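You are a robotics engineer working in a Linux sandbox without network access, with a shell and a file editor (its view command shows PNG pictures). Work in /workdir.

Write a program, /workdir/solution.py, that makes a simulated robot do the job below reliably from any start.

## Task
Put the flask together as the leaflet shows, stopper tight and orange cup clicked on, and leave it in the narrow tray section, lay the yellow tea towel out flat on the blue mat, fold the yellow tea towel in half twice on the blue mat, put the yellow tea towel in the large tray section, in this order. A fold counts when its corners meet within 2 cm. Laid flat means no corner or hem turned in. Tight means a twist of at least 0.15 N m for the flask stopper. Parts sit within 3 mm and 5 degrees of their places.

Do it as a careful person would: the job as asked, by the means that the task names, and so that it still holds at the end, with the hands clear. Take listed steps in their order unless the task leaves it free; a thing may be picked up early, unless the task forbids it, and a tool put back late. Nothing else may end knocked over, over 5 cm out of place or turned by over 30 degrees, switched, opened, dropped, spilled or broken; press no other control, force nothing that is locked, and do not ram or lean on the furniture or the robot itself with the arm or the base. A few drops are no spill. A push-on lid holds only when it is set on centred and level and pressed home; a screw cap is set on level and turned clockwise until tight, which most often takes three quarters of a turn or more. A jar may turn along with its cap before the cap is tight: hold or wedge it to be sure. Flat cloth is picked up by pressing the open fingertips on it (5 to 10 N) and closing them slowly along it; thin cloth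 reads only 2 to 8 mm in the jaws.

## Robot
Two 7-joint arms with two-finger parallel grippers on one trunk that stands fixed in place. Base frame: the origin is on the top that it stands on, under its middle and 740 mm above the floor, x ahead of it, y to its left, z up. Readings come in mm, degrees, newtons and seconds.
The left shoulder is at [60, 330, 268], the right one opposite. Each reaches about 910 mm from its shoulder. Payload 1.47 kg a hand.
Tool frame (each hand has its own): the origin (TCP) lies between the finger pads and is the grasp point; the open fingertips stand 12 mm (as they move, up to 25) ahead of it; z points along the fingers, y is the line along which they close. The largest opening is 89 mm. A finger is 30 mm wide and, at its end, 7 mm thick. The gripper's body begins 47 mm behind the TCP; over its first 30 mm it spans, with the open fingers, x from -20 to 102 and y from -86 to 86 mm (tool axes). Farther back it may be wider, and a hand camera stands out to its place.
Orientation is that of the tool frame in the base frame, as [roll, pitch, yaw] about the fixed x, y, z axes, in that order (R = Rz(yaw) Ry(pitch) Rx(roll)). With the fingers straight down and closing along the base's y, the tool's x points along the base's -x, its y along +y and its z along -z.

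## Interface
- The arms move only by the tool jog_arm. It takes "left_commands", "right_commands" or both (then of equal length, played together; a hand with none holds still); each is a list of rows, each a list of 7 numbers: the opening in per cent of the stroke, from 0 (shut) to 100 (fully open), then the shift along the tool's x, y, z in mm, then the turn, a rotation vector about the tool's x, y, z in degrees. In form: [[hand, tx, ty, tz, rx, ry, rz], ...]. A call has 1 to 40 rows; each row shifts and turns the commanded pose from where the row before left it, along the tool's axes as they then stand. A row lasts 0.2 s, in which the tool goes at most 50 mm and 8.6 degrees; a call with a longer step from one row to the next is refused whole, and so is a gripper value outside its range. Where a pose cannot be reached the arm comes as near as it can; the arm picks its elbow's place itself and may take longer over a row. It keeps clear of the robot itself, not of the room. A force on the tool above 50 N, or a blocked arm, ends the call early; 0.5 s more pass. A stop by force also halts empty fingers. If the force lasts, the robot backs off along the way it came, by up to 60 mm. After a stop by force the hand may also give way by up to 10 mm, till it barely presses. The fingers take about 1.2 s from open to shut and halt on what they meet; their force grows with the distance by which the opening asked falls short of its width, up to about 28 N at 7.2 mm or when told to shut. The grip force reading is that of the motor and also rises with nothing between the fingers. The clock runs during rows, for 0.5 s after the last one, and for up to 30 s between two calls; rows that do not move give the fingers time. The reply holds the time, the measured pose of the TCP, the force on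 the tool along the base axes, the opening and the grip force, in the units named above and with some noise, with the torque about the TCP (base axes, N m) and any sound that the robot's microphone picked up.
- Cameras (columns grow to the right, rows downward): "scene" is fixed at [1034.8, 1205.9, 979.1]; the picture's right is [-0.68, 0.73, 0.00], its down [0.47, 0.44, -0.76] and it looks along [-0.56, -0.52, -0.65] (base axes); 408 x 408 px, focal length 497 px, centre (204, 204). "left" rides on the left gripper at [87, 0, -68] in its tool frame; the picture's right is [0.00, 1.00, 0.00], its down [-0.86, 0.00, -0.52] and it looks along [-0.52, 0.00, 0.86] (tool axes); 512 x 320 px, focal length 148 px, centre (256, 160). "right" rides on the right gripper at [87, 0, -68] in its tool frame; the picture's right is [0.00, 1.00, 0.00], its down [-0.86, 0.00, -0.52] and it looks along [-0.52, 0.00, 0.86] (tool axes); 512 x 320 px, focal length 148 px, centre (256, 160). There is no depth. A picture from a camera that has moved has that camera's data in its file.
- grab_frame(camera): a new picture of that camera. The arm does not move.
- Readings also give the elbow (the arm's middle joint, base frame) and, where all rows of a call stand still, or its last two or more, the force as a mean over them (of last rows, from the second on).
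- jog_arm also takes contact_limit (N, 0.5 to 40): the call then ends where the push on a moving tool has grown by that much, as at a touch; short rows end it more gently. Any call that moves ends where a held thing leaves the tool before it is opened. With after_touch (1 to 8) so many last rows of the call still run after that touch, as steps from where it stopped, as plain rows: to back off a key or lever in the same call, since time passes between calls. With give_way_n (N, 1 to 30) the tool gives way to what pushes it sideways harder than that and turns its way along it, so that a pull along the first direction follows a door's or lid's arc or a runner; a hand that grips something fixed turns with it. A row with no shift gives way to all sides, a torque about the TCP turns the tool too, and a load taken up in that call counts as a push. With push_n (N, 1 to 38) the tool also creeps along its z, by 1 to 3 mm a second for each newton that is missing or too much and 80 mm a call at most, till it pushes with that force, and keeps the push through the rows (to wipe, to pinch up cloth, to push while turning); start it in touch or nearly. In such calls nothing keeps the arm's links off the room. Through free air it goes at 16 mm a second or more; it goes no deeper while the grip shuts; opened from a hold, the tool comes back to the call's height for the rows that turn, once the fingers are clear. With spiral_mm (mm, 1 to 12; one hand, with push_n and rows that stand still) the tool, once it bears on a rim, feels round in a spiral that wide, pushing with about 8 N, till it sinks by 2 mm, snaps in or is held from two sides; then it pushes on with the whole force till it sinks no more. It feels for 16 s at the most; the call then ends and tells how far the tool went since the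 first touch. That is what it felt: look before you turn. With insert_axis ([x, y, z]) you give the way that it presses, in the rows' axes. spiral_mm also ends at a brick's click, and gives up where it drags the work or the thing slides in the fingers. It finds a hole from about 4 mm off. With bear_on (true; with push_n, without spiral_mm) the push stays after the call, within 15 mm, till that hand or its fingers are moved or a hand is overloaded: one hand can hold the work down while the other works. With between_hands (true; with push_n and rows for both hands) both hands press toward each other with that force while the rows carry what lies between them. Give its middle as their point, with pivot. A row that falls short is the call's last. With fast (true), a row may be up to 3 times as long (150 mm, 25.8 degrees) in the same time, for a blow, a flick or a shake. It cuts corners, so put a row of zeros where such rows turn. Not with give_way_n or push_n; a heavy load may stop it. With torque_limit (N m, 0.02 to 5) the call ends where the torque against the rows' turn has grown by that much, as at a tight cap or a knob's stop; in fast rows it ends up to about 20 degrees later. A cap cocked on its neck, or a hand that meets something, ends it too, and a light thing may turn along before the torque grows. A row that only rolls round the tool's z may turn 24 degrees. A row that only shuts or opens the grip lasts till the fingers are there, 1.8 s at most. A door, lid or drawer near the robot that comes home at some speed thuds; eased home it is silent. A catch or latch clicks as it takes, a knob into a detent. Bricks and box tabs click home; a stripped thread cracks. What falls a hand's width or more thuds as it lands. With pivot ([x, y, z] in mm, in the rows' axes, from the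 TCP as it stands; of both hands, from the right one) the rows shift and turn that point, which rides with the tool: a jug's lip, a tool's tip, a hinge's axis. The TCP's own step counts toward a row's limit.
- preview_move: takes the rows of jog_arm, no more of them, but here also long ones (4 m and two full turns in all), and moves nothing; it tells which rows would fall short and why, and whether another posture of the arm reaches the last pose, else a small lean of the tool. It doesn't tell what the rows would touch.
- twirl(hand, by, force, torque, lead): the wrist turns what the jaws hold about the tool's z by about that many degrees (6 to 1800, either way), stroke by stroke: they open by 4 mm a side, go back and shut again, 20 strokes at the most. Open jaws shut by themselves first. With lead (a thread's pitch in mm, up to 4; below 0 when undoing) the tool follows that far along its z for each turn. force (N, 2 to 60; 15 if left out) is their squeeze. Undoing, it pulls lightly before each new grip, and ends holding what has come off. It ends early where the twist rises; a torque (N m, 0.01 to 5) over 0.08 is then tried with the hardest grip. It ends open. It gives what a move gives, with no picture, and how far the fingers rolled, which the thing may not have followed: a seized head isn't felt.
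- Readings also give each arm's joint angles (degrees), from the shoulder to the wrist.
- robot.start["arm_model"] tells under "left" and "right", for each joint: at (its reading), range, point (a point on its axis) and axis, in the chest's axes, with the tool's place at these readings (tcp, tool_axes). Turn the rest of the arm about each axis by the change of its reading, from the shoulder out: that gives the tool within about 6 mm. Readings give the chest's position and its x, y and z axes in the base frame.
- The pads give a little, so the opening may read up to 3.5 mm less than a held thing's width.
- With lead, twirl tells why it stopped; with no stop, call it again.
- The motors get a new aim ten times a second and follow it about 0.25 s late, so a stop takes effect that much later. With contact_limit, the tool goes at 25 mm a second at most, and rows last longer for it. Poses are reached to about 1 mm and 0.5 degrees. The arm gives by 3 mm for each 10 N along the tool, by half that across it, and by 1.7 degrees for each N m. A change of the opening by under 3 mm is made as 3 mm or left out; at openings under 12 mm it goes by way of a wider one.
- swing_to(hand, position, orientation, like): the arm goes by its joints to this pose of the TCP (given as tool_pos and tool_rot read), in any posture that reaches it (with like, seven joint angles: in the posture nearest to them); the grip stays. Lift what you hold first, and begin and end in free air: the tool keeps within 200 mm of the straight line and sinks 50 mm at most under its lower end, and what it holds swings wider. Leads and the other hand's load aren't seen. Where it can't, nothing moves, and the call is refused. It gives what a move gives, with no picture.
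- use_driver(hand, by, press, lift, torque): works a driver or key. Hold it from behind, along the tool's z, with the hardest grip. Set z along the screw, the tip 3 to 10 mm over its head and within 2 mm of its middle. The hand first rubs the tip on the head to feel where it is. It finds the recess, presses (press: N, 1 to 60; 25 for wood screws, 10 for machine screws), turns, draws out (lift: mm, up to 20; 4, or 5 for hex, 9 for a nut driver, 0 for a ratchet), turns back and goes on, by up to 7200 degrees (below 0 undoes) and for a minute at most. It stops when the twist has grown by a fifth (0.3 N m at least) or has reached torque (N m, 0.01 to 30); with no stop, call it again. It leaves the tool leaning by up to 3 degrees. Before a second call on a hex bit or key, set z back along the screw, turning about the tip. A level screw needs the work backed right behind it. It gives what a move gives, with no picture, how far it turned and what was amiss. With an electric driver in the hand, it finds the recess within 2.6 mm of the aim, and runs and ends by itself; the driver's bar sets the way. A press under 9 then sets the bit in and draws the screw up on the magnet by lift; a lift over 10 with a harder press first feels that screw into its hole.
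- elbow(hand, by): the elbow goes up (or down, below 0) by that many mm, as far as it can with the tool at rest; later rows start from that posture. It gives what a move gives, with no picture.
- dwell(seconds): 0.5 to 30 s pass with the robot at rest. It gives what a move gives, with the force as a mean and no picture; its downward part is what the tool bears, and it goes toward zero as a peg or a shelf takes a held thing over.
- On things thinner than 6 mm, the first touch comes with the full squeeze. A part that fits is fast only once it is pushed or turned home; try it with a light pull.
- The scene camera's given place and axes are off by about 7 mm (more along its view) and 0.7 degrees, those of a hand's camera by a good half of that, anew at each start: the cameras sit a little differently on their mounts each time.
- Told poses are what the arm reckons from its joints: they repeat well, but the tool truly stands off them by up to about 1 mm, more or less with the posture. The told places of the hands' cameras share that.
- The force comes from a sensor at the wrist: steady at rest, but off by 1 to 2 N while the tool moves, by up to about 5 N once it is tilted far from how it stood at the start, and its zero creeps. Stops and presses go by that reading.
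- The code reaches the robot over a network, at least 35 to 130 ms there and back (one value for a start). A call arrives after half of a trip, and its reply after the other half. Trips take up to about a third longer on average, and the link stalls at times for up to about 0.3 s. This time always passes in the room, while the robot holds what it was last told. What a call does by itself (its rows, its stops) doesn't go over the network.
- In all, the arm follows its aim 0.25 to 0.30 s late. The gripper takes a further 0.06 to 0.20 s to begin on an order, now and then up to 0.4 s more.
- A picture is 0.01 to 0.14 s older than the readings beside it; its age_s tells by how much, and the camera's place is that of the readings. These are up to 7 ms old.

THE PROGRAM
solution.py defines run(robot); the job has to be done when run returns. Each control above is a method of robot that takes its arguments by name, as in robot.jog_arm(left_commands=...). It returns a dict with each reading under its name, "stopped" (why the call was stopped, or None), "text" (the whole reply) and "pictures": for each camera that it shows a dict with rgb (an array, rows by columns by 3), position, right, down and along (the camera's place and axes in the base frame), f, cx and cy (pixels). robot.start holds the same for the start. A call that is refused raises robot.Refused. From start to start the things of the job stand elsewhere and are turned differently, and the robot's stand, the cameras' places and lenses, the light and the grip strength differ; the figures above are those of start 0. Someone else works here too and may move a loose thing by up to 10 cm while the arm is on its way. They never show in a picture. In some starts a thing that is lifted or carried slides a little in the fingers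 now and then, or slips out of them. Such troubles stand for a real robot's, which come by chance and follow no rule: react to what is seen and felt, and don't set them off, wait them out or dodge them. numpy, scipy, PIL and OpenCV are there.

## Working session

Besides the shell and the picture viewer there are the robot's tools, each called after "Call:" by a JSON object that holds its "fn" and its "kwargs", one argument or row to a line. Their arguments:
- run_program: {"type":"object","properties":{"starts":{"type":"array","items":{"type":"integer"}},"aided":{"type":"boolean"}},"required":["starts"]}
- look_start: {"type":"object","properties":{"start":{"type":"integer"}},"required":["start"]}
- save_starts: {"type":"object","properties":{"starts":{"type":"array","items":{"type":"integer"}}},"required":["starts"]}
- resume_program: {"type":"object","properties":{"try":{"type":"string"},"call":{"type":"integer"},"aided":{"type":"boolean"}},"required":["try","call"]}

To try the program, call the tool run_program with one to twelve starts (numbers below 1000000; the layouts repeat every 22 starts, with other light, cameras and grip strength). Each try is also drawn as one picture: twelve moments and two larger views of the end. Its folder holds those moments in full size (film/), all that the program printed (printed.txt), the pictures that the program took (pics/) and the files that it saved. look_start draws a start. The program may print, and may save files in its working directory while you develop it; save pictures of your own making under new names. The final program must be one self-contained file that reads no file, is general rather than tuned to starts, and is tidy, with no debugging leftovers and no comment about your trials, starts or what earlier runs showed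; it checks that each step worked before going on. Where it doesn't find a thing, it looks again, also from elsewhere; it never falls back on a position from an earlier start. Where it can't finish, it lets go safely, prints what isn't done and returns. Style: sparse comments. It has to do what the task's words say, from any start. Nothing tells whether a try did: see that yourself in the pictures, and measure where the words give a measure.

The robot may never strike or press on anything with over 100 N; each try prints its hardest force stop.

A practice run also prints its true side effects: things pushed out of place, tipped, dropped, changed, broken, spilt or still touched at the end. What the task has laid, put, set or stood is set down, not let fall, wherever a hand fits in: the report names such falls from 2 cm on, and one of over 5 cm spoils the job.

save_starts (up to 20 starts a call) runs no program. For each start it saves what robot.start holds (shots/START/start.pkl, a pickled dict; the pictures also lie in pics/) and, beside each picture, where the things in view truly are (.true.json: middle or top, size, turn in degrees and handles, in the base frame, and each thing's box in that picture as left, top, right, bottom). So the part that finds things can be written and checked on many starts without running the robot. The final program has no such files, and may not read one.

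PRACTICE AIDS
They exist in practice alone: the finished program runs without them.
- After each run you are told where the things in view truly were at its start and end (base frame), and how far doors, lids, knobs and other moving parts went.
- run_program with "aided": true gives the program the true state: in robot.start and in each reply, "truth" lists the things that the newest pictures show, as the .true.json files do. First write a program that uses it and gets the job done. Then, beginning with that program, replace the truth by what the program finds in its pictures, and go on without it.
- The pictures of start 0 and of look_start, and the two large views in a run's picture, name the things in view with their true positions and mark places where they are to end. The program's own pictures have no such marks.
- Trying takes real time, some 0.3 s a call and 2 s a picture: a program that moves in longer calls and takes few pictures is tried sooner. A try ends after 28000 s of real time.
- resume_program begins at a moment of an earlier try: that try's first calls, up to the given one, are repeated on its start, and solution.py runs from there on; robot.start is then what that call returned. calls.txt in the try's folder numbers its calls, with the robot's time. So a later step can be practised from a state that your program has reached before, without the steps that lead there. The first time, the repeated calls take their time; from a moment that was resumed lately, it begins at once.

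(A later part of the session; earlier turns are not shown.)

```bash
cd /workdir; cat src/h_towel.py
```

```text
# ---------------------------------------------------------------- the towel

SIDE = {LEFT: 1, RIGHT: -1}
TWISTS = range(-90, 91, 15)
STRIP = TOWEL / (2, 1)
ROUNDS = 5
PATIENCE = 2400     # seconds after which nothing new is begun


class Grasp(NamedTuple):
    pose: tuple
    opening: float
    shut: tuple = None      # the pose that the hand goes to while it shuts


class TowelWork:
    """Spreads, folds and stows the towel."""

    def __init__(self, bench):
        self.bench, self.arms, self.mat = bench, bench.arms, bench.mat
        self.middle = self.mat.centre[1] + 8
        self.far = self.mat.corner((1, 0))[0]
        self.slack = 7.0        # how much too small a flat towel may measure
        self.tried = None       # the hem that was last lifted without opening the towel

    def see(self, pos, z=3, hand=LEFT):
        """The towel's silhouette from a place, or failing that from others."""
        for shift in (0, 0, 0), (0, 200, 60), (0, -200, 120):
            try:
                self.arms.travel(hand, np.add(pos, shift, dtype=float), down(0), over=130)
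                shape = Heap(self.bench.look(hand), self.mat, z)
                tw()
                log('box', shape.box.centre.round(), shape.box.size.round(), round(shape.box.yaw), round(shape.area / TOWEL.prod(), 3))
                return shape
            except Trouble:
                continue
        raise Trouble('the towel is not in sight')

    def overview(self):
        return self.see((345, self.middle, 330))

    def measure(self, box, corners, z):
        """The flat or folded towel, seen from above corners of its box."""
        views = []
        for signs in corners:
            x, y = box.corner(signs) - (80, 20 * signs[1])
            self.arms.travel(LEFT, np.array([max(x, 150), y, 210]), down(0), over=130)
            views.append(self.bench.look(LEFT))
        sheet = Sheet(views, box, z)
        tw(); describe(sheet)
        return sheet

    def holds(self, *hands):
        return all(0.5 < self.arms.width(h) < 28 for h in hands)

    def pinch(self, grasps, force=7, rows=3):
        """Press the open fingertips on the cloth and shut them along it."""
        arms = self.arms
        for hand, grasp in grasps.items():
            arms.grip[hand] = arms.percent(grasp.opening)
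        arms.move({h: [(g.pose[0] + UP * 20, g.pose[1])] for h, g in grasps.items()}, hold=3)
        arms.move({h: [(g.pose[0] - UP * (fingers(0) - fingers(g.opening)), None)] for h, g in grasps.items()},
                  step=5, contact_limit=4)
        arms.jog({h: arms.still(h, 5) for h in grasps}, push_n=force)
        shutting = {}
        for hand, grasp in grasps.items():
            (p0, r0), (p1, r1) = grasp.pose, grasp.shut or grasp.pose
            row = np.r_[r0.T @ (p1 - p0) * (1, 1, 0), rotvec(r0.T @ r1)] / rows
            shutting[hand] = [[g, *row] for g in np.linspace(arms.grip[hand], 7, rows + 1)[1:]] + [[0] * 7]
            arms.grip[hand] = 0.0
        arms.jog(shutting, push_n=force)
        arms.shift(grasps, UP * 25, step=15, hold=2)
        log('pinch', [(h, arms.tips(h).round(), arms.width(h), near_corner(arms.tips(h)[:2])) for h in grasps])
        for hand in grasps:
            if not 1.4 < arms.width(hand) < 28:     # a mere fringe would not last
                arms.set_grip({hand: 44})

    def take(self, spots):
        """Pinch up the top layer; spots gives each hand a (point, way to go deeper in, yaw)."""
        for extra in (0, 8, 16):
            try:
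                grasps = {h: Grasp(self.arms.reach(h, at(xy + extra * inward, 6), yaw, TWISTS), 44 + extra)
                          for h, (xy, inward, yaw) in spots.items() if not (extra and self.holds(h))}
            except Trouble:
                break
            for hand, grasp in grasps.items():
                self.arms.travel(hand, grasp.pose[0] + UP * 70, grasp.pose[1], over=130)
            self.pinch(grasps)
            if self.holds(*spots):
                return True
        self.put_down()
        return False

    def take_corners(self, shape, corners):
        """Take two corners, with the fingers closing across the line between them."""
        line = heading(corners[LEFT] - corners[RIGHT])
        inward = {h: shape.inward(xy) for h, xy in corners.items()}
        return self.take({h: (xy + 28 * inward[h], inward[h], line) for h, xy in corners.items()})

    def take_tip(self, hand, shape, tip, depth=28):
        """Take one corner, so that it will point away from the other hand."""
        inward = shape.inward(tip)
        spot = tip + depth * inward
        if spot[0] > self.far + 25:
            on_table = shape.cells[shape.cells[:, 0] < self.far]
            spot = min(on_table, key=lambda xy: dist(xy, spot), default=shape.centre)
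        return self.take({hand: (spot, inward, heading(-SIDE[hand] * inward))})

    def release(self, hands, away=(0, 0), opening=40):
        self.arms.set_grip(dict.fromkeys(hands, opening))
        self.arms.shift(hands, at(away, 12), UP * 85, step=30)
        if RIGHT in hands:
            self.bench.park()

    def put_down(self):
        """Lower the shut hands and let go."""
        arms = self.arms
        shut = [h for h in BOTH if arms.grip[h] == 0]
        if shut:
            arms.move({h: [(at(np.minimum(arms.pos(h)[:2], (self.far, np.inf)), 60), None)] for h in shut}, 10,
                      contact_limit=6)
            self.release(shut)

    def lead(self, marks, span, middle=None, step=30, **options):
        """Lead both hands, a span apart across the table, through marks of (x, height)."""
        middle = self.middle if middle is None else middle
        self.arms.move({h: [self.arms.reach(h, (x, middle + side * span / 2, z), 90) for x, z in marks]
                        for h, side in SIDE.items()}, step, **options)
        for hand in BOTH:
            self.arms.tidy(hand)

    def span(self):
        return dist(self.arms.tips(LEFT)[:2], self.arms.tips(RIGHT)[:2])

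    def stretch(self, x, most, middle=None):
        """Lift both held corners and draw them apart until the cloth is taut; gives the span."""
        arms = self.arms
        span = min(self.span(), most) - 15
        arms.shift(BOTH, UP * 70)
        self.lead([(x, 300)], span, middle, hold=1)
        arms.move({h: [(arms.aim[h][0] + (0, side * (most - span) / 2, 0), None)] for h, side in SIDE.items()},
                  step=3.5, contact_limit=2)
        log('span', span, self.span(), arms.state['stopped'] is not None, arms.width(LEFT), arms.width(RIGHT))
        return self.span() - 4

    def shake(self, hands, stroke=70):
        """Swing the hanging towel so that clinging flaps fall open."""
        arms = self.arms
        rows = {h: [[0, 0, s * stroke * np.sign(arms.rot(h)[0, 1]), 0, 0, 0, 0]
                    for s in (0.5, 0, -1, 0, 1, 0, -1, 0, 1, 0, -0.5, 0, 0, 0, 0)] for h in hands}
        arms.jog(rows, {h: arms.aim[h] for h in hands}, fast=True)
        log('note shake', [arms.width(h) for h in hands])

    def lay(self, way, shake=False):
        """Hang the towel from its held hem and lay it down, going away from the robot (1) or toward it (-1)."""
        arms = self.arms
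        span = self.stretch(self.far - 67 - 90 * (way > 0), 415)
        if shake:
            self.shake(BOTH)
        if way > 0:
            marks = [(-320, 300), (-316, 245), (-200, 170), (-70, 70), (-20, 25), (2, 14)]
        else:
            marks = [(73, 300), (73, 200), (-17, 130), (-167, 50), (-247, 30), (-300, 30)]
        self.lead([(self.far + marks[0][0], marks[0][1])], span, hold=3)
        self.lead([(self.far + x, z) for x, z in marks[1:]], span, step=25)
        if way < 0:
            arms.set_grip(dict.fromkeys(BOTH, 40))
            for x, y in (-278, -6), (-345, 22):
                poses = {h: arms.reach(h, (self.far + x, self.middle + side * (span / 2 + y), 8), 90)
                         for h, side in SIDE.items()}
                arms.move({h: [(p + UP * 15 * abs(r[2, 0]), r)] for h, (p, r) in poses.items()}, 10)
        self.release(BOTH, (10 * way, 0))

    def string_out(self):
        """Hang the towel from the left hand and draw it out across the mat."""
        arms = self.arms
        start, end = np.array([self.far, self.middle - 280]), np.array([self.far - 260, self.middle + 280])
        yaw = heading(end - start)
        arms.shift([LEFT], UP * 80)
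        arms.swing(LEFT, *arms.reach(LEFT, (self.far - 140, np.clip(arms.pos(LEFT)[1], 250, 420), 555), yaw))
        self.shake([LEFT])
        if not self.holds(LEFT):
            return False
        arms.move({LEFT: [arms.reach(LEFT, at(start, 545), yaw)]}, 25, hold=5)
        marks = [(0.08, 490), (0.3, 375), (0.65, 130), (0.8, 60), (1, 24)]
        arms.move({LEFT: [arms.reach(LEFT, at(start + (end - start) * s, z), yaw) for s, z in marks]}, 35)
        return self.holds(LEFT)

    def take_diagonal(self, shape):
        """The end that trails behind a dragged cloth is a corner, and opposite a dragged corner."""
        spot = shape.farthest(shape.centre)
        for attempt in range(6):
            if not (self.take_tip(LEFT, shape, spot) and self.string_out()):
                self.put_down()
                shape = self.overview()
                spot = shape.farthest(spot)
                continue
            head = self.arms.tips(LEFT)[:2]
            shape = self.see((360, self.middle - 150, 300), hand=RIGHT)
            tail = shape.farthest(head)
            log('length', dist(head, tail), near_corner(head), near_corner(tail))
            if dist(head, tail) > 455 and tail[0] < self.far + 25 and tail[1] < 285:
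                return self.take_tip(RIGHT, shape, tail) and self.holds(LEFT)
            self.bench.park()
            self.release([LEFT])
            flaps = [c for c in shape.corners() if min(dist(c, head), dist(c, tail)) > 150]
            spot = flaps[0] if flaps and attempt % 3 == 2 else tail
        return False

    def take_long_hem(self):
        """Lay down the held diagonal, so that the other corners trail, and take both ends of a long hem."""
        span = self.stretch(self.far, 505, self.middle + 20)
        marks = [(13, 250), (-47, 210), (-187, 65), (-242, 16)]
        self.lead([(self.far + x, z) for x, z in marks], span, self.middle + 20)
        self.release(BOTH)
        shape = self.overview()
        left, right = shape.extreme((-0.5, 1)), shape.extreme((-0.5, -1))
        flaps = [c for c in shape.corners() if self.far - 140 < c[0] < self.far + 35]
        hems = [(LEFT, left, c) for c in flaps] + [(RIGHT, c, right) for c in flaps]
        hems = [(end, a, b) for end, a, b in hems if 360 < dist(a, b) < 465 and b[1] < 290]
        # the two halves overlap, and only the upper one's hem comes free when it is lifted
        on_top = [shape.runs_along((left + right) / 2 + (70, 0), heading(a - b)) - 0.35 * (end == self.tried)
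                  for end, a, b in hems]
        log('flaps', [(c, round(dist(c, left)), round(dist(c, right)), near_corner(c)) for c in flaps], on_top)
        if max(on_top, default=-1) < -0.1:
            self.tried = None
            return False
        self.tried, *ends = hems[np.argmax(on_top)]
        return self.take_corners(shape, dict(zip(BOTH, ends)))

    def unfold(self, shape):
        """Lift the towel by its top layer alone, from the mat or out of the tray, and string it out."""
        tray, toward = self.bench.tray, (1, 1)
        if tray.outside(shape.outline).min() < 15:
            shape, toward = self.see(at(tray.world((LARGE_AT, -80)), 300), 15), (1, -1)
        free = (tray.outside(TABLE.xy) > 35) | (large_section(tray).outside(TABLE.xy) < -35)
        free &= ~TABLE.within(tray.world((NARROW_AT, 0)), 140) & (TABLE.xy[..., 0] < self.far)
        depth = np.minimum(ndimage.distance_transform_edt(shape.mask) * TABLE.cell, 48)
        spot = peak(TABLE, (depth + 0.02 * TABLE.xy @ toward + 50) * (free & shape.mask))[0]
        log('note unfold', spot)
        if self.take({LEFT: (spot, np.zeros(2), 0)}):
            self.arms.rise(LEFT, 220)
            self.string_out()
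            self.release([LEFT])

    def iron(self, start, end, z):
        """Pass the shut fingertips just over the cloth, which runs out its waves and curls."""
        arms = self.arms
        yaw = wrap(heading(end - start), 180) + 90
        poses = [arms.reach(LEFT, at(xy, z), yaw - 180 * (yaw > 90 + arms.outward(LEFT, end))) for xy in (start, end)]
        (first, rot), (last, end_rot) = [(pos + UP * 15 * abs(rot[2, 0]), rot) for pos, rot in poses]
        arms.travel(LEFT, first + UP * 45, rot, over=105)
        arms.set_grip({LEFT: 0})
        arms.move({LEFT: [(first, rot), (last, end_rot), (last + UP * 50, end_rot)]}, 14)
        arms.set_grip({LEFT: 44})

    def tug(self, box):
        """Drag the towel by fingertips pressed on its far hem, which rolls out a near hem that is tucked under."""
        arms, rows = self.arms, {}
        for hand, side in SIDE.items():
            corner = box.corner((1, side))
            pos, rot = arms.reach(hand, at(corner - (48, 45 * side), 6), 90)
            arms.travel(hand, pos + UP * 40, rot, over=130)
            step = rot.T @ (np.clip(self.far - 4 - corner[0], 10, 48), 4 * side, 0) / 10
            rows[hand] = [[arms.grip[hand], *step, 0, 0, 0]] * 10 + arms.still(hand, 2)
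        arms.move({h: [(arms.aim[h][0] - UP * 48, None)] for h in BOTH}, step=5, contact_limit=4)
        arms.jog({h: arms.still(h, 4) for h in BOTH}, push_n=6)
        arms.jog(rows, push_n=6)
        arms.shift(BOTH, UP * 90, step=30)
        self.bench.park()

    def smooth(self, box):
        """Draw out tucked hems and iron out curled corners; gives the towel if it then lies flat on the mat."""
        log('note tug')
        self.tug(box)
        for ironed in False, True:
            sheet = self.measure(self.overview().box, [(1, 1), (-1, 1), (-1, -1), (1, -1)], 3)
            if sheet.is_flat(self.slack) and self.mat.outside(sheet.outline).max() < 8:
                return sheet
            curled = [c for c in CORNERS if sheet.gap(c) > 5]
            if ironed or not curled:
                break
            for c in curled:
                log('note iron', c)
                self.iron(sheet.square_corner(c) - 48 * np.array(c), sheet.square_corner(c) + 13 * np.array(c), 7.5)
        self.slack = min(self.slack + 1, 12)
        return None

    def spread(self):
        """Lay the towel out flat; the hem that trails comes out smooth, so the two long hems take turns."""
        way, in_a_row = 1, 0
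        for count in range(40):
            if self.arms.state['t'] > PATIENCE:
                break
            self.put_down()
            shape = self.overview()
            if way < 0 and shape.looks_like(TOWEL):
                flat = self.smooth(shape.box)
                if flat:
                    log('FLAT')
                    return flat
                shape = self.overview()
            nearly = shape.area > 0.7 * TOWEL.prod() and abs(shape.box.yaw) < 25
            folded = count == 0 and shape.area > 0.88 * shape.box.size.prod() and not nearly
            if folded or self.bench.tray.outside(shape.outline).min() < 15:
                self.unfold(shape)
                continue
            if nearly and shape.box.size[1] > (370 if in_a_row < 2 else 430) and in_a_row < 6:
                way, in_a_row, self.tried = -way, in_a_row + 1, None
                held = self.take_corners(shape, {h: shape.corner((way, side)) for h, side in SIDE.items()})
            else:
                way, in_a_row = 1, 0
                held = self.take_diagonal(shape) and self.take_long_hem()
            if held:
                log('LAY', way)
                self.lay(way, shake=in_a_row == 0)
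        raise Trouble('the towel could not be laid out flat')

    def fold_lengthwise(self, flat):
        """Lift the towel by its middle line, let the halves hang together, and draw it back over the table's edge."""
        log('STAGE fold1')
        hems = {h: (flat.square_corner((1, side)), flat.square_corner((-1, side))) for h, side in SIDE.items()}
        ends = {h: far + unit(near - far) * STRIP[0] for h, (far, near) in hems.items()}
        along, centre = unit(ends[LEFT] - ends[RIGHT]), (ends[LEFT] + ends[RIGHT]) / 2
        if not self.take({h: (ends[h] - 18 * side * along, -side * along, heading(along)) for h, side in SIDE.items()}):
            return None
        span = self.span()
        self.lead([(centre[0], 160)], span, centre[1], step=25, hold=2)
        if not self.holds(*BOTH):
            return None
        self.lead([(self.far + 73, 160)], span + 4, step=25, hold=10)
        self.lead([(self.far + x, z) for x, z in [(73, 90), (-17, 55), (-119, 20), (-162, 8)]], span + 4, step=20)
        self.release(BOTH, (-15, 0), opening=30)
        shape = self.overview()
        if not shape.looks_like(STRIP):
            return None
        strip = self.measure(shape.box, [(1, 1), (1, -1)], 5)
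        return strip if strip.is_strip() else None

    def take_edge(self, edge, outward, bite, lean):
        """One finger stands on the cloth while the other sweeps all its layers up against it."""
        beyond = min(14, -self.mat.outside(edge) - 11)      # a pressed finger would jam on the mat's rim
        if beyond < 4:
            return False
        openings, yaw = (bite + beyond, 6), wrap(heading(outward) + 90, 180)
        start, shut = [tips_at(at(edge + outward * (opening / 2 - bite), 8), down(yaw, -lean, heading(outward)))
                       for opening in openings]
        self.arms.travel(LEFT, start[0] + UP * 50, start[1], over=110)
        self.pinch({LEFT: Grasp(start, openings[0], shut)}, 8, rows=6)
        return self.holds(LEFT)

    def draw(self, origin, way, marks, step=25, yaw=None):
        """Lead the left hand, closing along a line, through marks of (distance along it, height)."""
        rot = down(wrap(heading(way) + 90, 180) if yaw is None else yaw)
        self.arms.move({LEFT: [tips_at(at(origin + way * along, z), rot) for along, z in marks]}, step, hold=1)
        return self.holds(LEFT)

    def press_out(self, end, along, yaw, floor):
        """One finger pins the layers down while the other sweeps their waves out to a point."""
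        arms, openings = self.arms, np.linspace(0, 76, 7)
        pos, rot = tips_at(at(end - 74 * along, floor + 6), down(yaw, 1.5, heading(along)))
        arms.travel(LEFT, pos + UP * 50, rot, over=110)
        arms.set_grip({LEFT: 0})
        arms.go(LEFT, pos + UP * 15)
        arms.feel(LEFT, pos[2] - 8, 4)
        arms.push(LEFT, 7)
        log('note pinned', arms.tips(LEFT).round(1), arms.force(LEFT))
        rows = [[arms.percent(b), *(rot.T @ at(along * (b - a) / 2, fingers(b) - fingers(a))), 0, 0, 0]
                for a, b in zip(openings, openings[1:])]
        arms.grip[LEFT] = rows[-1][0]
        arms.jog({LEFT: rows + arms.still(LEFT, 2)}, push_n=7)
        arms.shift([LEFT], UP * 50, step=20)

    def examine(self, corner, along, across, floor):
        """Look down on the folded towel's open corner."""
        self.arms.travel(LEFT, at(corner - 70 * along - 107 * across, 170), down(heading(across)), over=170)
        view = self.bench.look(LEFT)
        packet = Sheet([view], Heap(view, self.mat, floor + 7).box, floor + 7)
        tw(); describe(packet)
        return packet

    def settle(self, corner, along, across, floor):
        """Smooth the folded towel's open end; gives the towel once its corners lie together."""
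        packet = self.examine(corner, along, across, floor)
        for strokes in [(0, 20)], [(30, 112), (0, 112)], [(0, 20)]:
            if np.abs(np.sort(packet.box.size) - TOWEL / 2).max() > 32:
                break
            for back, inset in strokes:
                self.press_out(corner - back * along - inset * across, along, heading(across), floor)
            packet = self.examine(corner, along, across, floor)
            if packet.is_packet(corner):
                return packet
        return None

    def fold_across(self, strip):
        """Lay the strip's right end on its left end, open corner on open corner."""
        log('STAGE fold2')
        log('VARIANT fold', 0)
        (across, along), bite, inset = strip.box.axes, 46, 38
        goal, near, far = (strip.square_corner(signs) for signs in [(1, 1), (-1, -1), (1, -1)])
        if not self.take_edge(far + unit(near - far) * inset, -along, bite, 5):
            return None
        line = goal - across * inset
        if not self.draw(line, along, [(-340, 90), (-230, 170), (-130, 110), (-24 - bite, 55)]):
            return None
        self.draw(line, along, [(9 - bite, 16)], 20)
        self.arms.set_grip({LEFT: 36})
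        self.draw(line, along, [(24 - bite, 20), (22, 20), (32, 50), (10, 100)], 12)
        return self.settle(goal, along, across, 1)

    def stow(self, packet):
        """Hang the folded towel from its open end, which keeps the corners together, and lay it in the tray."""
        log('STAGE stow')
        self.bench.check_tray()
        tray, (across, along), bite, inset = self.bench.tray, packet.box.axes, 68, 58
        packet = self.examine(packet.box.corner((1, 1)), along, across, 1)
        log('VARIANT stow', 0)
        across, along = packet.box.axes
        edge = packet.box.corner((1, 1)) - inset * across
        if not (self.take_edge(edge, along, bite, 6) and self.draw(edge, -along, [(110, 100), (150, 170), (150, 235)])):
            return False
        corner, along, across = tray.world((142, -76)), tray.axes[0], -tray.axes[1]
        line, yaw = (corner - inset * across, along), heading(across)
        hanging, end = 212 - bite, 12 - bite
        self.draw(*line, [(-192, 235)], 30, yaw)
        self.draw(*line, [(-200, TRAY_FLOOR + hanging + 30)], 15, yaw)
        marks = [(-204, hanging + 6), (-172, hanging - 18), (end - 58, 66), (end - 23, 38), (end, 34)]
        self.draw(*line, [(u, TRAY_FLOOR + z) for u, z in marks], 16, yaw)
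        self.arms.set_grip({LEFT: 70})
        self.arms.shift([LEFT], UP * 50)
        packet = self.settle(corner, along, across, TRAY_FLOOR)
        return packet is not None and large_section(tray).outside(packet.outline).max() < 4

    def run(self):
        for _ in range(ROUNDS):
            try:
                log('STAGE spread')
                strip = self.fold_lengthwise(self.spread())
                packet = strip and self.fold_across(strip)
                if packet and self.stow(packet):
                    return
            except self.arms.robot.Refused as why:
                log('note refused', why)
            finally:
                self.put_down()
        raise Trouble('the towel is not folded and in the tray')
```

```bash
cd /workdir; for s in 69 70 71 72 73 74; do echo "=== $s"; awk '/^  \[/{match($0,/\[[0-9]+\|[0-9.]+/); t=substr($0,RSTART+1,RLENGTH-1)} /^(STAGE|sheet|DONE|FLAT|note (tug|iron|unfold|refused)|LAY|length)/{print t, $0} /^   TOWEL/{last=$0} /^sheet/{print "      " last}' runs/059_start$s/trace.txt | cut -c1-190; cat runs/059_start$s/printed.txt | tail -3; done
```

```text
=== 69
174|368.9 STAGE spread
192|412.1 length 447.85431948060085 c3@27 c1@22
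216|469.5 length 435.02024718094964 c1@30 c3@2
233|509.4 length 435.95241355899486 c3@16 c1@3
250|554.2 length 461.8599901700224 c0@23 c2@17
267|598.5 length 434.4937697356698 c2@63 c0@3
284|643.4 length 480.84438827809424 c0@22 c2@25
312|701.2 LAY 1
333|744.4 LAY -1
346|770.0 note tug
367|801.1 sheet [313. 345.] w 285 296 l 436 440 flaps 0.47 gaps [5, 1, 15, -1] diag [525, 510]
         TOWEL [[460, 564, 2], [167, 557, 2], [172, 127, 13], [442, 142, 11]] 1.0 13.0 d [293, 523, 430, 422, 498, 270]
367|801.1 note iron (1, -1)
383|822.7 sheet [313. 344.] w 286 296 l 437 440 flaps 0.49 gaps [5, 2, 13, -1] diag [526, 511]
         TOWEL [[460, 564, 2], [167, 557, 2], [172, 127, 13], [446, 138, 18]] 1.0 18.0 d [293, 523, 430, 426, 503, 274]
395|845.8 LAY 1
416|889.2 LAY -1
429|914.9 note tug
450|944.1 sheet [286. 372.] w 292 298 l 438 444 flaps 0.47 gaps [3, 2, 13, 0] diag [529, 514]
         TOWEL [[417, 600, 1], [126, 574, 3], [158, 143, 11], [433, 176, 14]] 1.0 14.0 d [292, 525, 432, 424, 503, 277]
450|944.1 note iron (1, -1)
466|965.6 sheet [286. 371.] w 294 299 l 438 443 flaps 0.49 gaps [2, 2, 12, 1] diag [528, 515]
         TOWEL [[417, 600, 1], [126, 574, 3], [158, 143, 11], [438, 172, 17]] 1.0 17.0 d [292, 525, 432, 429, 509, 281]
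478|987.3 LAY 1
499|1029.2 LAY -1
522|1076.0 LAY 1
546|1135.5 length 439.22605348874214 c3@18 c1@102
563|1174.6 length 413.9414425048874 c0@63 c3@13
580|1214.5 length 461.3643339960731 c3@16 c1@2
609|1269.9 LAY 1
631|1318.5 LAY -1
644|1344.1 note tug
665|1373.7 sheet [311. 353.] w 291 297 l 437 440 flaps 0.58 gaps [2, 11, 1, 2] diag [526, 517]
         TOWEL [[168, 133, 2], [461, 136, 2], [455, 574, 6], [176, 558, 13]] 1.0 13.0 d [293, 526, 438, 425, 509, 279]
665|1373.7 FLAT
665|1373.7 STAGE fold1
687|1419.3 sheet [369. 336.] w 147 152 l 435 441 flaps 0.47 gaps [-1, 0, 1, 2] diag [462, 464]
         TOWEL [[441, 115, 2], [442, 116, 4], [443, 552, 11], [440, 548, 2]] 0.51 15.0 d [1, 437, 436, 433, 432, 5]
687|1419.3 STAGE fold2
701|1444.1 sheet [370. 447.] w 140 153 l 222 225 flaps 0.39 gaps [-1, -3, 1, 0] diag [266, 269]
         TOWEL [[440, 533, 24], [440, 553, 23], [443, 553, 8], [441, 550, 2]] 0.26 26.0 d [20, 20, 3, 17, 3, 4]
712|1458.0 sheet [370. 447.] w 147 153 l 220 226 flaps 0.36 gaps [-1, -2, 0, 0] diag [267, 268]
         TOWEL [[437, 555, 16], [441, 559, 12], [443, 553, 7], [441, 551, 2]] 0.25 17.0 d [6, 6, 6, 6, 8, 3]
712|1458.0 STAGE stow
719|1465.6 sheet [370. 448.] w 147 153 l 222 226 flaps 0.41 gaps [-2, -3, 0, 0] diag [268, 269]
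         TOWEL [[437, 555, 16], [441, 559, 12], [443, 553, 7], [441, 551, 2]] 0.25 17.0 d [6, 6, 6, 6, 8, 3]
735|1496.7 sheet [326. 836.] w 54 172 l 133 236 flaps 0.30 gaps [3, 1, 2, -15] diag [280, 260]
         TOWEL [[417, 750, 20], [418, 748, 8], [406, 743, 11], [422, 757, 7]] 0.25 32.0 d [2, 13, 13, 9, 10, 21]
746|1512.9 sheet [320. 835.] w 144 169 l 138 226 flaps 0.30 gaps [3, 8, 1, 7] diag [259, 264]
         TOWEL [[419, 747, 17], [420, 745, 8], [408, 743, 9], [422, 756, 7]] 0.25 27.0 d [2, 12, 12, 9, 11, 19]
764|1540.9 sheet [322. 830.] w 148 154 l 217 226 flaps 0.21 gaps [3, -2, 1, -1] diag [262, 266]
         TOWEL [[425, 750, 19], [426, 746, 11], [414, 745, 12], [424, 751, 7]] 0.26 26.0 d [4, 12, 12, 1, 5, 12]
764|1540.9 DONE 12
=== 70
179|381.2 STAGE spread
197|423.8 length 494.56073049344593 c2@19 c0@1
225|476.1 LAY 1
247|524.1 LAY -1
260|549.0 note tug
281|579.5 sheet [297. 297.] w 272 296 l 421 441 flaps 0.43 gaps [14, 2, 0, 3] diag [503, 526]
         TOWEL [[424, 68, 2], [152, 121, 17], [168, 528, 5], [461, 500, 2]] 1.0 17.0 d [277, 526, 407, 434, 489, 294]
281|579.5 note iron (-1, -1)
297|602.3 sheet [297. 297.] w 289 296 l 427 441 flaps 0.41 gaps [9, 1, -1, 4] diag [510, 526]
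         TOWEL [[424, 68, 2], [143, 109, 22], [168, 528, 5], [461, 500, 2]] 1.0 22.0 d [284, 526, 420, 434, 504, 294]
309|625.7 LAY 1
330|671.0 LAY -1
343|697.4 note tug
364|730.1 sheet [311. 331.] w 284 296 l 427 439 flaps 0.43 gaps [13, 0, 1, 2] diag [506, 526]
         TOWEL [[460, 113, 2], [176, 131, 21], [159, 548, 3], [454, 549, 2]] 1.0 21.0 d [285, 529, 417, 436, 502, 295]
364|730.1 note iron (-1, -1)
380|751.9 sheet [310. 330.] w 288 297 l 429 439 flaps 0.41 gaps [12, 1, 0, 2] diag [508, 526]
         TOWEL [[460, 113, 2], [175, 129, 22], [159, 548, 3], [454, 549, 2]] 1.0 22.0 d [285, 529, 419, 436, 504, 295]
392|769.9 LAY 1
413|816.8 LAY -1
426|842.2 note tug
447|872.9 sheet [314. 336.] w 286 297 l 426 439 flaps 0.42 gaps [13, 1, 2, 1] diag [507, 523]
         TOWEL [[465, 120, 2], [181, 138, 20], [163, 550, 7], [457, 555, 2]] 1.0 20.0 d [285, 525, 412, 435, 500, 294]
447|872.9 note iron (-1, -1)
463|895.7 sheet [313. 336.] w 287 297 l 429 439 flaps 0.39 gaps [15, 1, 2, 1] diag [507, 524]
         TOWEL [[465, 120, 2], [180, 135, 23], [163, 550, 7], [457, 555, 2]] 1.0 23.0 d [285, 525, 415, 435, 503, 294]
475|915.3 LAY 1
500|971.5 length 481.86322429285565 c0@22 c2@2
529|1031.3 LAY 1
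554|1092.5 length 469.01124832478905 c0@15 c2@7
582|1152.2 LAY 1
603|1201.1 LAY -1
626|1245.9 LAY 1
647|1287.2 LAY -1
660|1312.8 note tug
681|1344.3 sheet [310. 344.] w 276 296 l 422 438 flaps 0.47 gaps [4, 1, -1, 22] diag [501, 526]
         TOWEL [[162, 562, 2], [427, 538, 10], [461, 126, 2], [171, 129, 2]] 0.99 10.0 d [266, 529, 413, 433, 483, 290]
681|1344.3 note iron (1, 1)
697|1367.4 sheet [310. 344.] w 278 296 l 428 438 flaps 0.46 gaps [4, 2, 0, 17] diag [506, 525]
         TOWEL [[162, 562, 2], [438, 549, 21], [461, 126, 2], [171, 129, 2]] 0.99 21.0 d [276, 529, 424, 433, 498, 290]
709|1390.2 LAY 1
730|1433.5 LAY -1
=== 71
201|404.1 STAGE spread
219|444.3 length 465.1964101323225 c3@14 c1@3
247|498.0 LAY 1
268|543.3 LAY -1
281|567.5 note tug
302|598.9 sheet [312. 339.] w 293 299 l 433 438 flaps 0.42 gaps [1, 1, 5, 4] diag [521, 519]
         TOWEL [[458, 123, 8], [169, 119, 2], [165, 556, 2], [458, 556, 2]] 1.0 11.0 d [289, 523, 437, 433, 524, 293]
302|598.9 FLAT
302|598.9 STAGE fold1
324|641.8 sheet [367. 335.] w 149 151 l 436 439 flaps 0.35 gaps [-1, -1, 4, 4] diag [459, 459]
         TOWEL [[436, 119, 13], [438, 115, 9], [440, 553, 2], [440, 550, 4]] 0.52 13.0 d [4, 434, 438, 431, 435, 3]
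324|641.8 STAGE fold2
338|665.8 sheet [369. 443.] w 145 151 l 217 219 flaps 1.68 gaps [2, -3, 0, 3] diag [255, 263]
         TOWEL [[439, 551, 11], [433, 532, 23], [440, 553, 2], [440, 551, 4]] 0.27 32.0 d [20, 2, 22, 1, 20, 2]
349|681.1 sheet [368. 444.] w 145 152 l 216 218 flaps 0.32 gaps [2, -2, 1, 4] diag [253, 262]
         TOWEL [[440, 551, 5], [442, 544, 12], [440, 553, 2], [441, 551, 4]] 0.27 16.0 d [7, 2, 9, 1, 7, 2]
349|681.1 STAGE stow
356|688.8 sheet [370. 442.] w 145 152 l 215 217 flaps 0.26 gaps [1, -1, 1, 5] diag [254, 262]
         TOWEL [[440, 551, 5], [442, 544, 12], [440, 553, 2], [441, 551, 4]] 0.27 16.0 d [7, 2, 9, 1, 7, 2]
372|718.2 sheet [345. 818.] w 142 168 l 182 215 flaps 0.25 gaps [-7, 8, -4, -7] diag [262, 242]
         TOWEL [[434, 745, 15], [435, 752, 24], [428, 749, 7], [427, 747, 9]] 0.24 51.0 d [7, 7, 8, 7, 9, 2]
372|718.2 STAGE spread
376|724.9 note unfold [381.06109063 784.95911154]
395|768.2 note unfold [257.05915476 542.17101954]
426|846.5 length 340.43341444892263 c1@120 c3@1
443|888.0 length 440.9940427609128 c3@26 c1@14
467|944.1 length 431.50774136536626 c1@59 c3@1
484|989.1 length 330.90372231027226 c3@148 c1@2
501|1034.9 length 481.7451063507802 c1@23 c3@1
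529|1092.4 LAY 1
550|1136.7 LAY -1
563|1161.8 note tug
584|1190.1 sheet [281. 281.] w 292 297 l 428 438 flaps 0.56 gaps [3, 6, 1, 4] diag [514, 520]
         TOWEL [[173, 513, 18], [456, 477, 2], [396, 44, 6], [112, 91, 2]] 1.0 18.0 d [285, 519, 437, 426, 517, 288]
584|1190.1 note iron (-1, 1)
600|1213.0 sheet [282. 282.] w 292 296 l 427 438 flaps 0.56 gaps [3, 5, 2, 3] diag [515, 519]
         TOWEL [[171, 514, 17], [456, 477, 2], [396, 44, 6], [112, 91, 2]] 1.0 17.0 d [287, 521, 437, 427, 517, 288]
612|1230.5 LAY 1
633|1273.0 LAY -1
646|1298.4 note tug
667|1330.3 sheet [310. 337.] w 290 296 l 433 438 flaps 0.60 gaps [4, 7, 2, 3] diag [517, 516]
         TOWEL [[167, 549, 16], [451, 559, 2], [462, 122, 7], [171, 119, 2]] 0.99 16.0 d [284, 519, 437, 430, 522, 291]
667|1330.3 FLAT
667|1330.3 STAGE fold1
689|1378.9 sheet [368. 336.] w 145 150 l 436 438 flaps 0.45 gaps [-1, -1, 3, 4] diag [457, 459]
         TOWEL [[439, 555, 2], [442, 551, 2], [437, 117, 17], [430, 121, 14]] 0.52 17.0 d [5, 438, 434, 434, 430, 8]
689|1378.9 STAGE fold2
703|1408.6 sheet [369. 448.] w 144 151 l 216 224 flaps 1.00 gaps [1, -1, 1, 6] diag [256, 261]
         TOWEL [[440, 555, 2], [442, 552, 2], [430, 560, 9], [417, 545, 14]] 0.25 41.0 d [4, 11, 14, 25, 26, 20]
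714|1423.8 sheet [368. 452.] w 145 152 l 215 227 flaps 1.05 gaps [-1, 5, 2, 6] diag [262, 258]
         TOWEL [[441, 554, 2], [443, 552, 2], [434, 565, 4], [429, 557, 12]] 0.26 50.0 d [3, 13, 16, 12, 15, 9]
732|1448.0 sheet [366. 455.] w 145 154 l 219 223 flaps 0.25 gaps [-4, 1, 0, 6] diag [261, 263]
         TOWEL [[441, 554, 2], [444, 552, 2], [435, 565, 2], [435, 564, 10]] 0.26 21.0 d [4, 13, 16, 12, 15, 1]
732|1448.0 STAGE stow
739|1455.6 sheet [367. 454.] w 145 155 l 220 224 flaps 0.25 gaps [-4, 1, 1, 6] diag [262, 264]
         TOWEL [[441, 554, 2], [444, 552, 2], [435, 565, 2], [435, 564, 10]] 0.26 21.0 d [4, 13, 16, 12, 15, 1]
755|1484.4 sheet [342. 824.] w 153 187 l 171 223 flaps 0.47 gaps [11, 4, -4, -4] diag [274, 283]
         TOWEL [[415, 745, 7], [439, 754, 7], [423, 747, 11], [431, 747, 18]] 0.22 39.0 d [26, 8, 17, 16, 11, 8]
755|1484.4 STAGE spread
=== 72
237|459.3 STAGE spread
255|504.0 length 397.89397545251 c1@17 c3@5
279|556.9 length 458.39539537041543 c3@18 c1@1
308|614.4 LAY 1
329|659.5 LAY -1
342|684.9 note tug
363|713.2 sheet [311. 328.] w 293 299 l 436 441 flaps 0.45 gaps [1, 1, 2, 3] diag [522, 527]
         TOWEL [[456, 108, 2], [163, 112, 2], [165, 548, 9], [461, 542, 2]] 1.0 12.0 d [293, 528, 436, 434, 523, 296]
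363|713.2 FLAT
363|713.2 STAGE fold1
385|756.3 sheet [368. 337.] w 149 153 l 438 442 flaps 0.37 gaps [-1, 1, 2, 2] diag [463, 461]
         TOWEL [[441, 119, 3], [439, 117, 2], [441, 555, 2], [442, 550, 4]] 0.51 15.0 d [3, 436, 438, 431, 433, 5]
385|756.3 STAGE fold2
399|780.5 sheet [369. 448.] w 146 153 l 222 226 flaps 0.40 gaps [-1, -1, 1, 2] diag [265, 267]
         TOWEL [[440, 558, 14], [435, 551, 13], [441, 555, 2], [442, 550, 3]] 0.26 19.0 d [9, 3, 7, 8, 7, 5]
410|795.6 sheet [370. 449.] w 146 153 l 222 227 flaps 0.28 gaps [-1, -1, 1, 1] diag [266, 268]
         TOWEL [[440, 560, 10], [440, 553, 10], [441, 555, 2], [442, 550, 3]] 0.26 18.0 d [7, 5, 2, 10, 4, 5]
410|795.6 STAGE stow
417|803.2 sheet [369. 449.] w 146 153 l 222 227 flaps 0.28 gaps [-1, -1, 1, 1] diag [266, 268]
         TOWEL [[440, 560, 10], [440, 553, 10], [441, 555, 2], [442, 550, 3]] 0.26 18.0 d [7, 5, 2, 10, 4, 5]
433|832.2 sheet [328. 810.] w 151 168 l 212 235 flaps 0.35 gaps [2, 0, -13, -2] diag [272, 283]
         TOWEL [[429, 747, 18], [425, 751, 26], [401, 752, 7], [410, 753, 7]] 0.25 36.0 d [6, 28, 24, 20, 15, 9]
444|846.9 sheet [332. 811.] w 150 168 l 214 235 flaps 0.29 gaps [3, -1, -15, -6] diag [270, 283]
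         TOWEL [[433, 746, 12], [430, 748, 15], [402, 752, 7], [409, 754, 7]] 0.26 33.0 d [4, 32, 28, 25, 22, 7]
462|871.9 sheet [338. 814.] w 147 170 l 225 240 flaps 0.34 gaps [-4, -1, 11, 7] diag [283, 264]
         TOWEL [[453, 746, 8], [451, 748, 12], [420, 753, 7], [427, 756, 7]] 0.25 30.0 d [3, 34, 31, 28, 25, 8]
473|886.8 sheet [344. 814.] w 163 170 l 222 244 flaps 0.31 gaps [-4, 0, 5, 12] diag [281, 269]
         TOWEL [[454, 747, 7], [454, 749, 29], [426, 756, 7], [432, 758, 7]] 0.26 31.0 d [2, 29, 29, 25, 24, 6]
473|886.8 STAGE spread
477|893.4 note unfold [411.04 788.96]
508|974.5 length 447.42793554311834 c1@16 c3@8
525|1012.8 length 446.9861960939207 c2@101 c0@5
542|1058.0 length 496.26251848743874 c0@30 c2@1
570|1115.3 LAY 1
591|1162.3 LAY -1
604|1186.6 note tug
625|1216.7 sheet [289. 379.] w 295 298 l 438 441 flaps 0.50 gaps [2, 4, 5, 0] diag [529, 519]
         TOWEL [[412, 612, 2], [119, 575, 2], [167, 143, 2], [456, 180, 2]] 1.0 9.0 d [295, 529, 435, 434, 519, 291]
637|1238.5 LAY 1
657|1279.2 LAY -1
670|1304.1 note tug
691|1334.6 sheet [285. 375.] w 294 298 l 437 442 flaps 0.53 gaps [2, 4, 3, 0] diag [529, 522]
         TOWEL [[414, 604, 4], [122, 577, 2], [157, 143, 2], [449, 169, 2]] 1.0 9.0 d [293, 528, 435, 436, 523, 293]
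703|1357.1 LAY 1
723|1399.7 LAY -1
=== 73
229|454.9 STAGE spread
247|495.6 length 484.8323956380826 c3@16 c1@38
274|550.5 LAY 1
296|594.9 LAY -1
309|620.2 note tug
330|650.9 sheet [335. 274.] w 293 298 l 428 438 flaps 0.37 gaps [1, 4, 1, 0] diag [525, 517]
         TOWEL [[475, 52, 1], [183, 60, 2], [194, 490, 2], [487, 489, 1]] 1.0 9.0 d [292, 520, 430, 437, 526, 293]
330|650.9 FLAT
330|650.9 STAGE fold1
352|693.6 sheet [392. 245.] w 145 152 l 435 439 flaps 0.34 gaps [-2, -2, 1, 1] diag [462, 459]
         TOWEL [[463, 27, 9], [460, 29, 8], [461, 464, 2], [464, 463, 4]] 0.51 12.0 d [4, 437, 435, 436, 434, 3]
352|693.6 STAGE fold2
366|717.1 sheet [404. 320.] w 53 167 l 131 293 flaps 1.08 gaps [28, 5, 14, -6] diag [270, 290]
         TOWEL [[455, 475, 9], [509, 267, -8], [459, 459, 4], [477, 442, 1]] 0.31 37.0 d [215, 16, 198, 40, 178, 25]
366|717.1 STAGE spread
382|757.8 length 356.84380039803665 c1@116 c3@3
399|800.0 length 425.0210674537843 c3@25 c1@20
416|841.1 length 443.32009247581755 c1@91 c3@23
433|884.5 length 402.4684097894467 c3@124 c0@12
450|929.4 length 482.8740857485597 c0@33 c2@5
478|982.2 LAY 1
501|1029.6 LAY -1
515|1054.8 note tug
536|1085.5 sheet [325. 264.] w 258 296 l 406 438 flaps 0.47 gaps [4, 10, 3, 2] diag [519, 492]
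         TOWEL [[483, 469, 7], [226, 467, 18], [167, 57, 7], [456, 40, 4]] 0.98 19.0 d [257, 519, 414, 430, 485, 289]
536|1085.5 note iron (-1, 1)
552|1108.2 sheet [269. 346.] w 178 294 l 381 437 flaps 0.45 gaps [4, 19, 3, 3] diag [514, 472]
         TOWEL [[397, 567, 6], [159, 519, 16], [133, 126, 7], [424, 139, 4]] 0.94 24.0 d [243, 514, 394, 429, 463, 291]
564|1130.6 LAY 1
585|1169.1 LAY -1
598|1193.2 note tug
619|1221.6 sheet [332. 253.] w 281 296 l 427 439 flaps 0.45 gaps [5, 9, 1, 1] diag [519, 512]
         TOWEL [[479, 467, 5], [202, 465, 21], [184, 39, 12], [473, 34, 4]] 0.99 21.0 d [277, 520, 426, 433, 509, 289]
619|1221.6 note iron (-1, 1)
635|1244.5 sheet [331. 253.] w 282 295 l 427 438 flaps 0.43 gaps [4, 8, 1, 1] diag [518, 512]
         TOWEL [[479, 467, 5], [200, 466, 20], [184, 39, 12], [473, 34, 4]] 0.99 20.0 d [279, 520, 427, 433, 511, 289]
647|1267.2 LAY 1
668|1306.3 LAY -1
681|1330.6 note tug
702|1359.5 sheet [332. 248.] w 285 294 l 430 438 flaps 0.54 gaps [7, 6, 0, 2] diag [516, 514]
         TOWEL [[483, 460, 8], [200, 463, 18], [184, 37, 14], [469, 25, 5]] 0.98 18.0 d [283, 518, 426, 435, 514, 285]
702|1359.5 FLAT
702|1359.5 STAGE fold1
724|1399.6 sheet [390. 245.] w 143 149 l 437 440 flaps 0.45 gaps [-1, -1, 4, 2] diag [459, 457]
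         TOWEL [[461, 462, 11], [459, 461, 2], [455, 25, 2], [462, 30, 10]] 0.5 17.0 d [2, 437, 436, 432, 431, 9]
724|1399.6 STAGE fold2
738|1423.8 sheet [420. 316.] w 59 195 l 141 275 flaps 1.28 gaps [17, -3, 22, 10] diag [259, 314]
         TOWEL [[471, 440, 9], [461, 448, 2], [526, 299, -52], [453, 454, 23]] 0.34 30.0 d [13, 151, 163, 23, 10, 171]
738|1423.8 STAGE spread
=== 74
178|377.2 STAGE spread
196|422.7 length 348.3448496575518 c1@16 c3@9
213|461.5 length 474.8740920354318 c3@29 c1@4
241|515.5 LAY 1
263|562.1 LAY -1
276|588.0 note tug
297|619.4 sheet [312. 340.] w 293 298 l 435 440 flaps 0.52 gaps [0, 2, 3, 1] diag [527, 519]
         TOWEL [[162, 122, 7], [456, 122, 2], [460, 558, 6], [166, 552, 2]] 1.0 10.0 d [294, 528, 436, 430, 519, 294]
297|619.4 FLAT
297|619.4 STAGE fold1
319|665.5 sheet [365. 332.] w 147 154 l 434 440 flaps 0.46 gaps [-2, -1, 2, 5] diag [459, 459]
         TOWEL [[439, 117, 2], [417, 112, 3], [441, 545, 12], [436, 546, 9]] 0.51 20.0 d [23, 428, 434, 429, 434, 5]
319|665.5 STAGE fold2
333|695.2 sheet [366. 443.] w 145 153 l 198 223 flaps 1.26 gaps [5, -8, -1, -2] diag [255, 266]
         TOWEL [[439, 512, 7], [411, 550, 14], [441, 546, 10], [436, 547, 9]] 0.26 42.0 d [47, 34, 30, 35, 25, 5]
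344|711.9 sheet [368. 445.] w 145 155 l 202 224 flaps 1.39 gaps [5, -13, 0, -6] diag [255, 265]
         TOWEL [[447, 532, 13], [415, 555, 11], [442, 545, 10], [437, 546, 8]] 0.26 39.0 d [39, 14, 29, 17, 24, 5]
362|736.6 sheet [368. 455.] w 148 157 l 211 222 flaps 0.30 gaps [-1, 0, 1, 6] diag [257, 266]
         TOWEL [[453, 548, 10], [421, 562, 7], [443, 546, 7], [438, 548, 5]] 0.26 24.0 d [35, 10, 27, 15, 22, 5]
362|736.6 STAGE stow
369|744.3 sheet [368. 454.] w 148 157 l 211 222 flaps 0.29 gaps [-1, -1, 1, 5] diag [259, 266]
         TOWEL [[453, 548, 10], [421, 562, 7], [443, 546, 7], [438, 548, 5]] 0.26 24.0 d [35, 10, 27, 15, 22, 5]
385|774.6 sheet [316. 824.] w 150 158 l 202 217 flaps 0.27 gaps [1, 6, 3, -6] diag [264, 247]
         TOWEL [[412, 756, 29], [421, 781, 17], [422, 765, 23], [421, 765, 12]] 0.25 34.0 d [27, 13, 16, 13, 16, 1]
396|789.0 sheet [328. 819.] w 151 168 l 214 236 flaps 0.42 gaps [1, 3, -19, -2] diag [265, 284]
         TOWEL [[427, 757, 8], [440, 789, 8], [432, 766, 10], [433, 765, 8]] 0.25 28.0 d [35, 10, 24, 10, 25, 1]
414|815.0 sheet [334. 828.] w 148 155 l 211 221 flaps 0.29 gaps [1, 1, 5, 0] diag [265, 256]
         TOWEL [[441, 758, 14], [444, 791, 7], [443, 768, 12], [444, 780, 8]] 0.25 28.0 d [33, 10, 23, 22, 11, 12]
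414|815.0 DONE 33
414|815.0 STAGE spread
418|821.1 note unfold [395.04 802.96]
437|866.6 note unfold [334.69292769 356.93890937]
468|946.7 length 377.73313862810653 c2@111 c0@4
485|988.1 length 402.575265599912 c1@10 c2@127
502|1029.0 length 402.9353381291816 c2@74 c1@12
519|1073.8 length 481.25146788043094 c0@23 c2@5
547|1127.7 LAY 1
568|1173.2 LAY -1
581|1199.0 note tug
602|1230.1 sheet [311. 348.] w 287 297 l 428 439 flaps 0.39 gaps [0, 12, 3, 3] diag [526, 507]
         TOWEL [[454, 568, 7], [173, 550, 23], [169, 127, 9], [461, 134, 2]] 1.0 23.0 d [282, 525, 423, 434, 506, 292]
602|1230.1 note iron (-1, 1)
618|1252.1 sheet [311. 348.] w 290 296 l 431 440 flaps 0.38 gaps [1, 7, 3, 2] diag [526, 512]
         TOWEL [[454, 568, 7], [168, 552, 20], [169, 127, 9], [461, 134, 2]] 1.0 20.0 d [286, 525, 425, 434, 510, 292]
630|1276.0 LAY 1
651|1318.2 LAY -1
664|1343.2 note tug
685|1375.6 sheet [311. 339.] w 291 298 l 434 441 flaps 0.41 gaps [0, 0, 2, 3] diag [524, 522]
         TOWEL [[464, 550, 11], [170, 556, 10], [157, 126, 9], [449, 116, 2]] 1.0 11.0 d [294, 523, 430, 434, 521, 292]
685|1375.6 FLAT
685|1375.6 STAGE fold1
707|1421.6 sheet [368. 337.] w 147 150 l 437 440 flaps 0.38 gaps [-3, -3, 2, 4] diag [458, 462]
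         TOWEL [[440, 553, 13], [442, 553, 2], [440, 118, 2], [440, 120, 5]] 0.51 13.0 d [2, 435, 435, 433, 433, 2]
707|1421.6 STAGE fold2
721|1446.7 sheet [368. 448.] w 146 152 l 209 218 flaps 0.34 gaps [0, -1, 0, 1] diag [257, 262]
         TOWEL [[440, 553, 13], [442, 553, 2], [435, 541, 27], [436, 546, 23]] 0.27 27.0 d [2, 13, 14, 8, 9, 5]
732|1462.0 sheet [368. 447.] w 145 152 l 215 218 flaps 0.31 gaps [0, -1, 0, 3] diag [256, 262]
         TOWEL [[441, 554, 8], [442, 553, 2], [437, 552, 13], [438, 554, 12]] 0.27 16.0 d [1, 4, 5, 3, 4, 2]
732|1462.0 STAGE stow
739|1469.5 sheet [368. 447.] w 145 153 l 215 217 flaps 0.33 gaps [0, -1, 0, 2] diag [256, 263]
         TOWEL [[441, 554, 8], [442, 553, 2], [437, 552, 13], [438, 554, 12]] 0.27 16.0 d [1, 4, 5, 3, 4, 2]
755|1499.8 sheet [311. 818.] w 145 165 l 210 228 flaps 0.29 gaps [2, -2, -14, 13] diag [249, 278]
         TOWEL [[406, 746, 9], [390, 743, 7], [406, 754, 15], [408, 753, 13]] 0.25 28.0 d [16, 8, 19, 7, 21, 2]
766|1514.0 sheet [312. 821.] w 144 164 l 211 226 flaps 0.29 gaps [3, -3, -20, 6] diag [248, 278]
         TOWEL [[406, 746, 10], [389, 744, 7], [407, 753, 15], [407, 752, 13]] 0.25 29.0 d [17, 7, 20, 6, 20, 1]
784|1540.1 sheet [321. 822.] w 151 169 l 209 218 flaps 0.30 gaps [7, -2, -19, -1] diag [257, 281]
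         TOWEL [[420, 750, 10], [404, 747, 7], [421, 765, 16], [421, 756, 16]] 0.27 27.0 d [16, 15, 25, 6, 19, 9]
795|1556.0 sheet [323. 826.] w 151 168 l 214 229 flaps 0.30 gaps [6, -1, -19, 0] diag [259, 282]
         TOWEL [[425, 754, 10], [409, 750, 7], [426, 767, 16], [426, 760, 16]] 0.27 21.0 d [16, 13, 24, 6, 20, 7]
795|1556.0 STAGE spread
```

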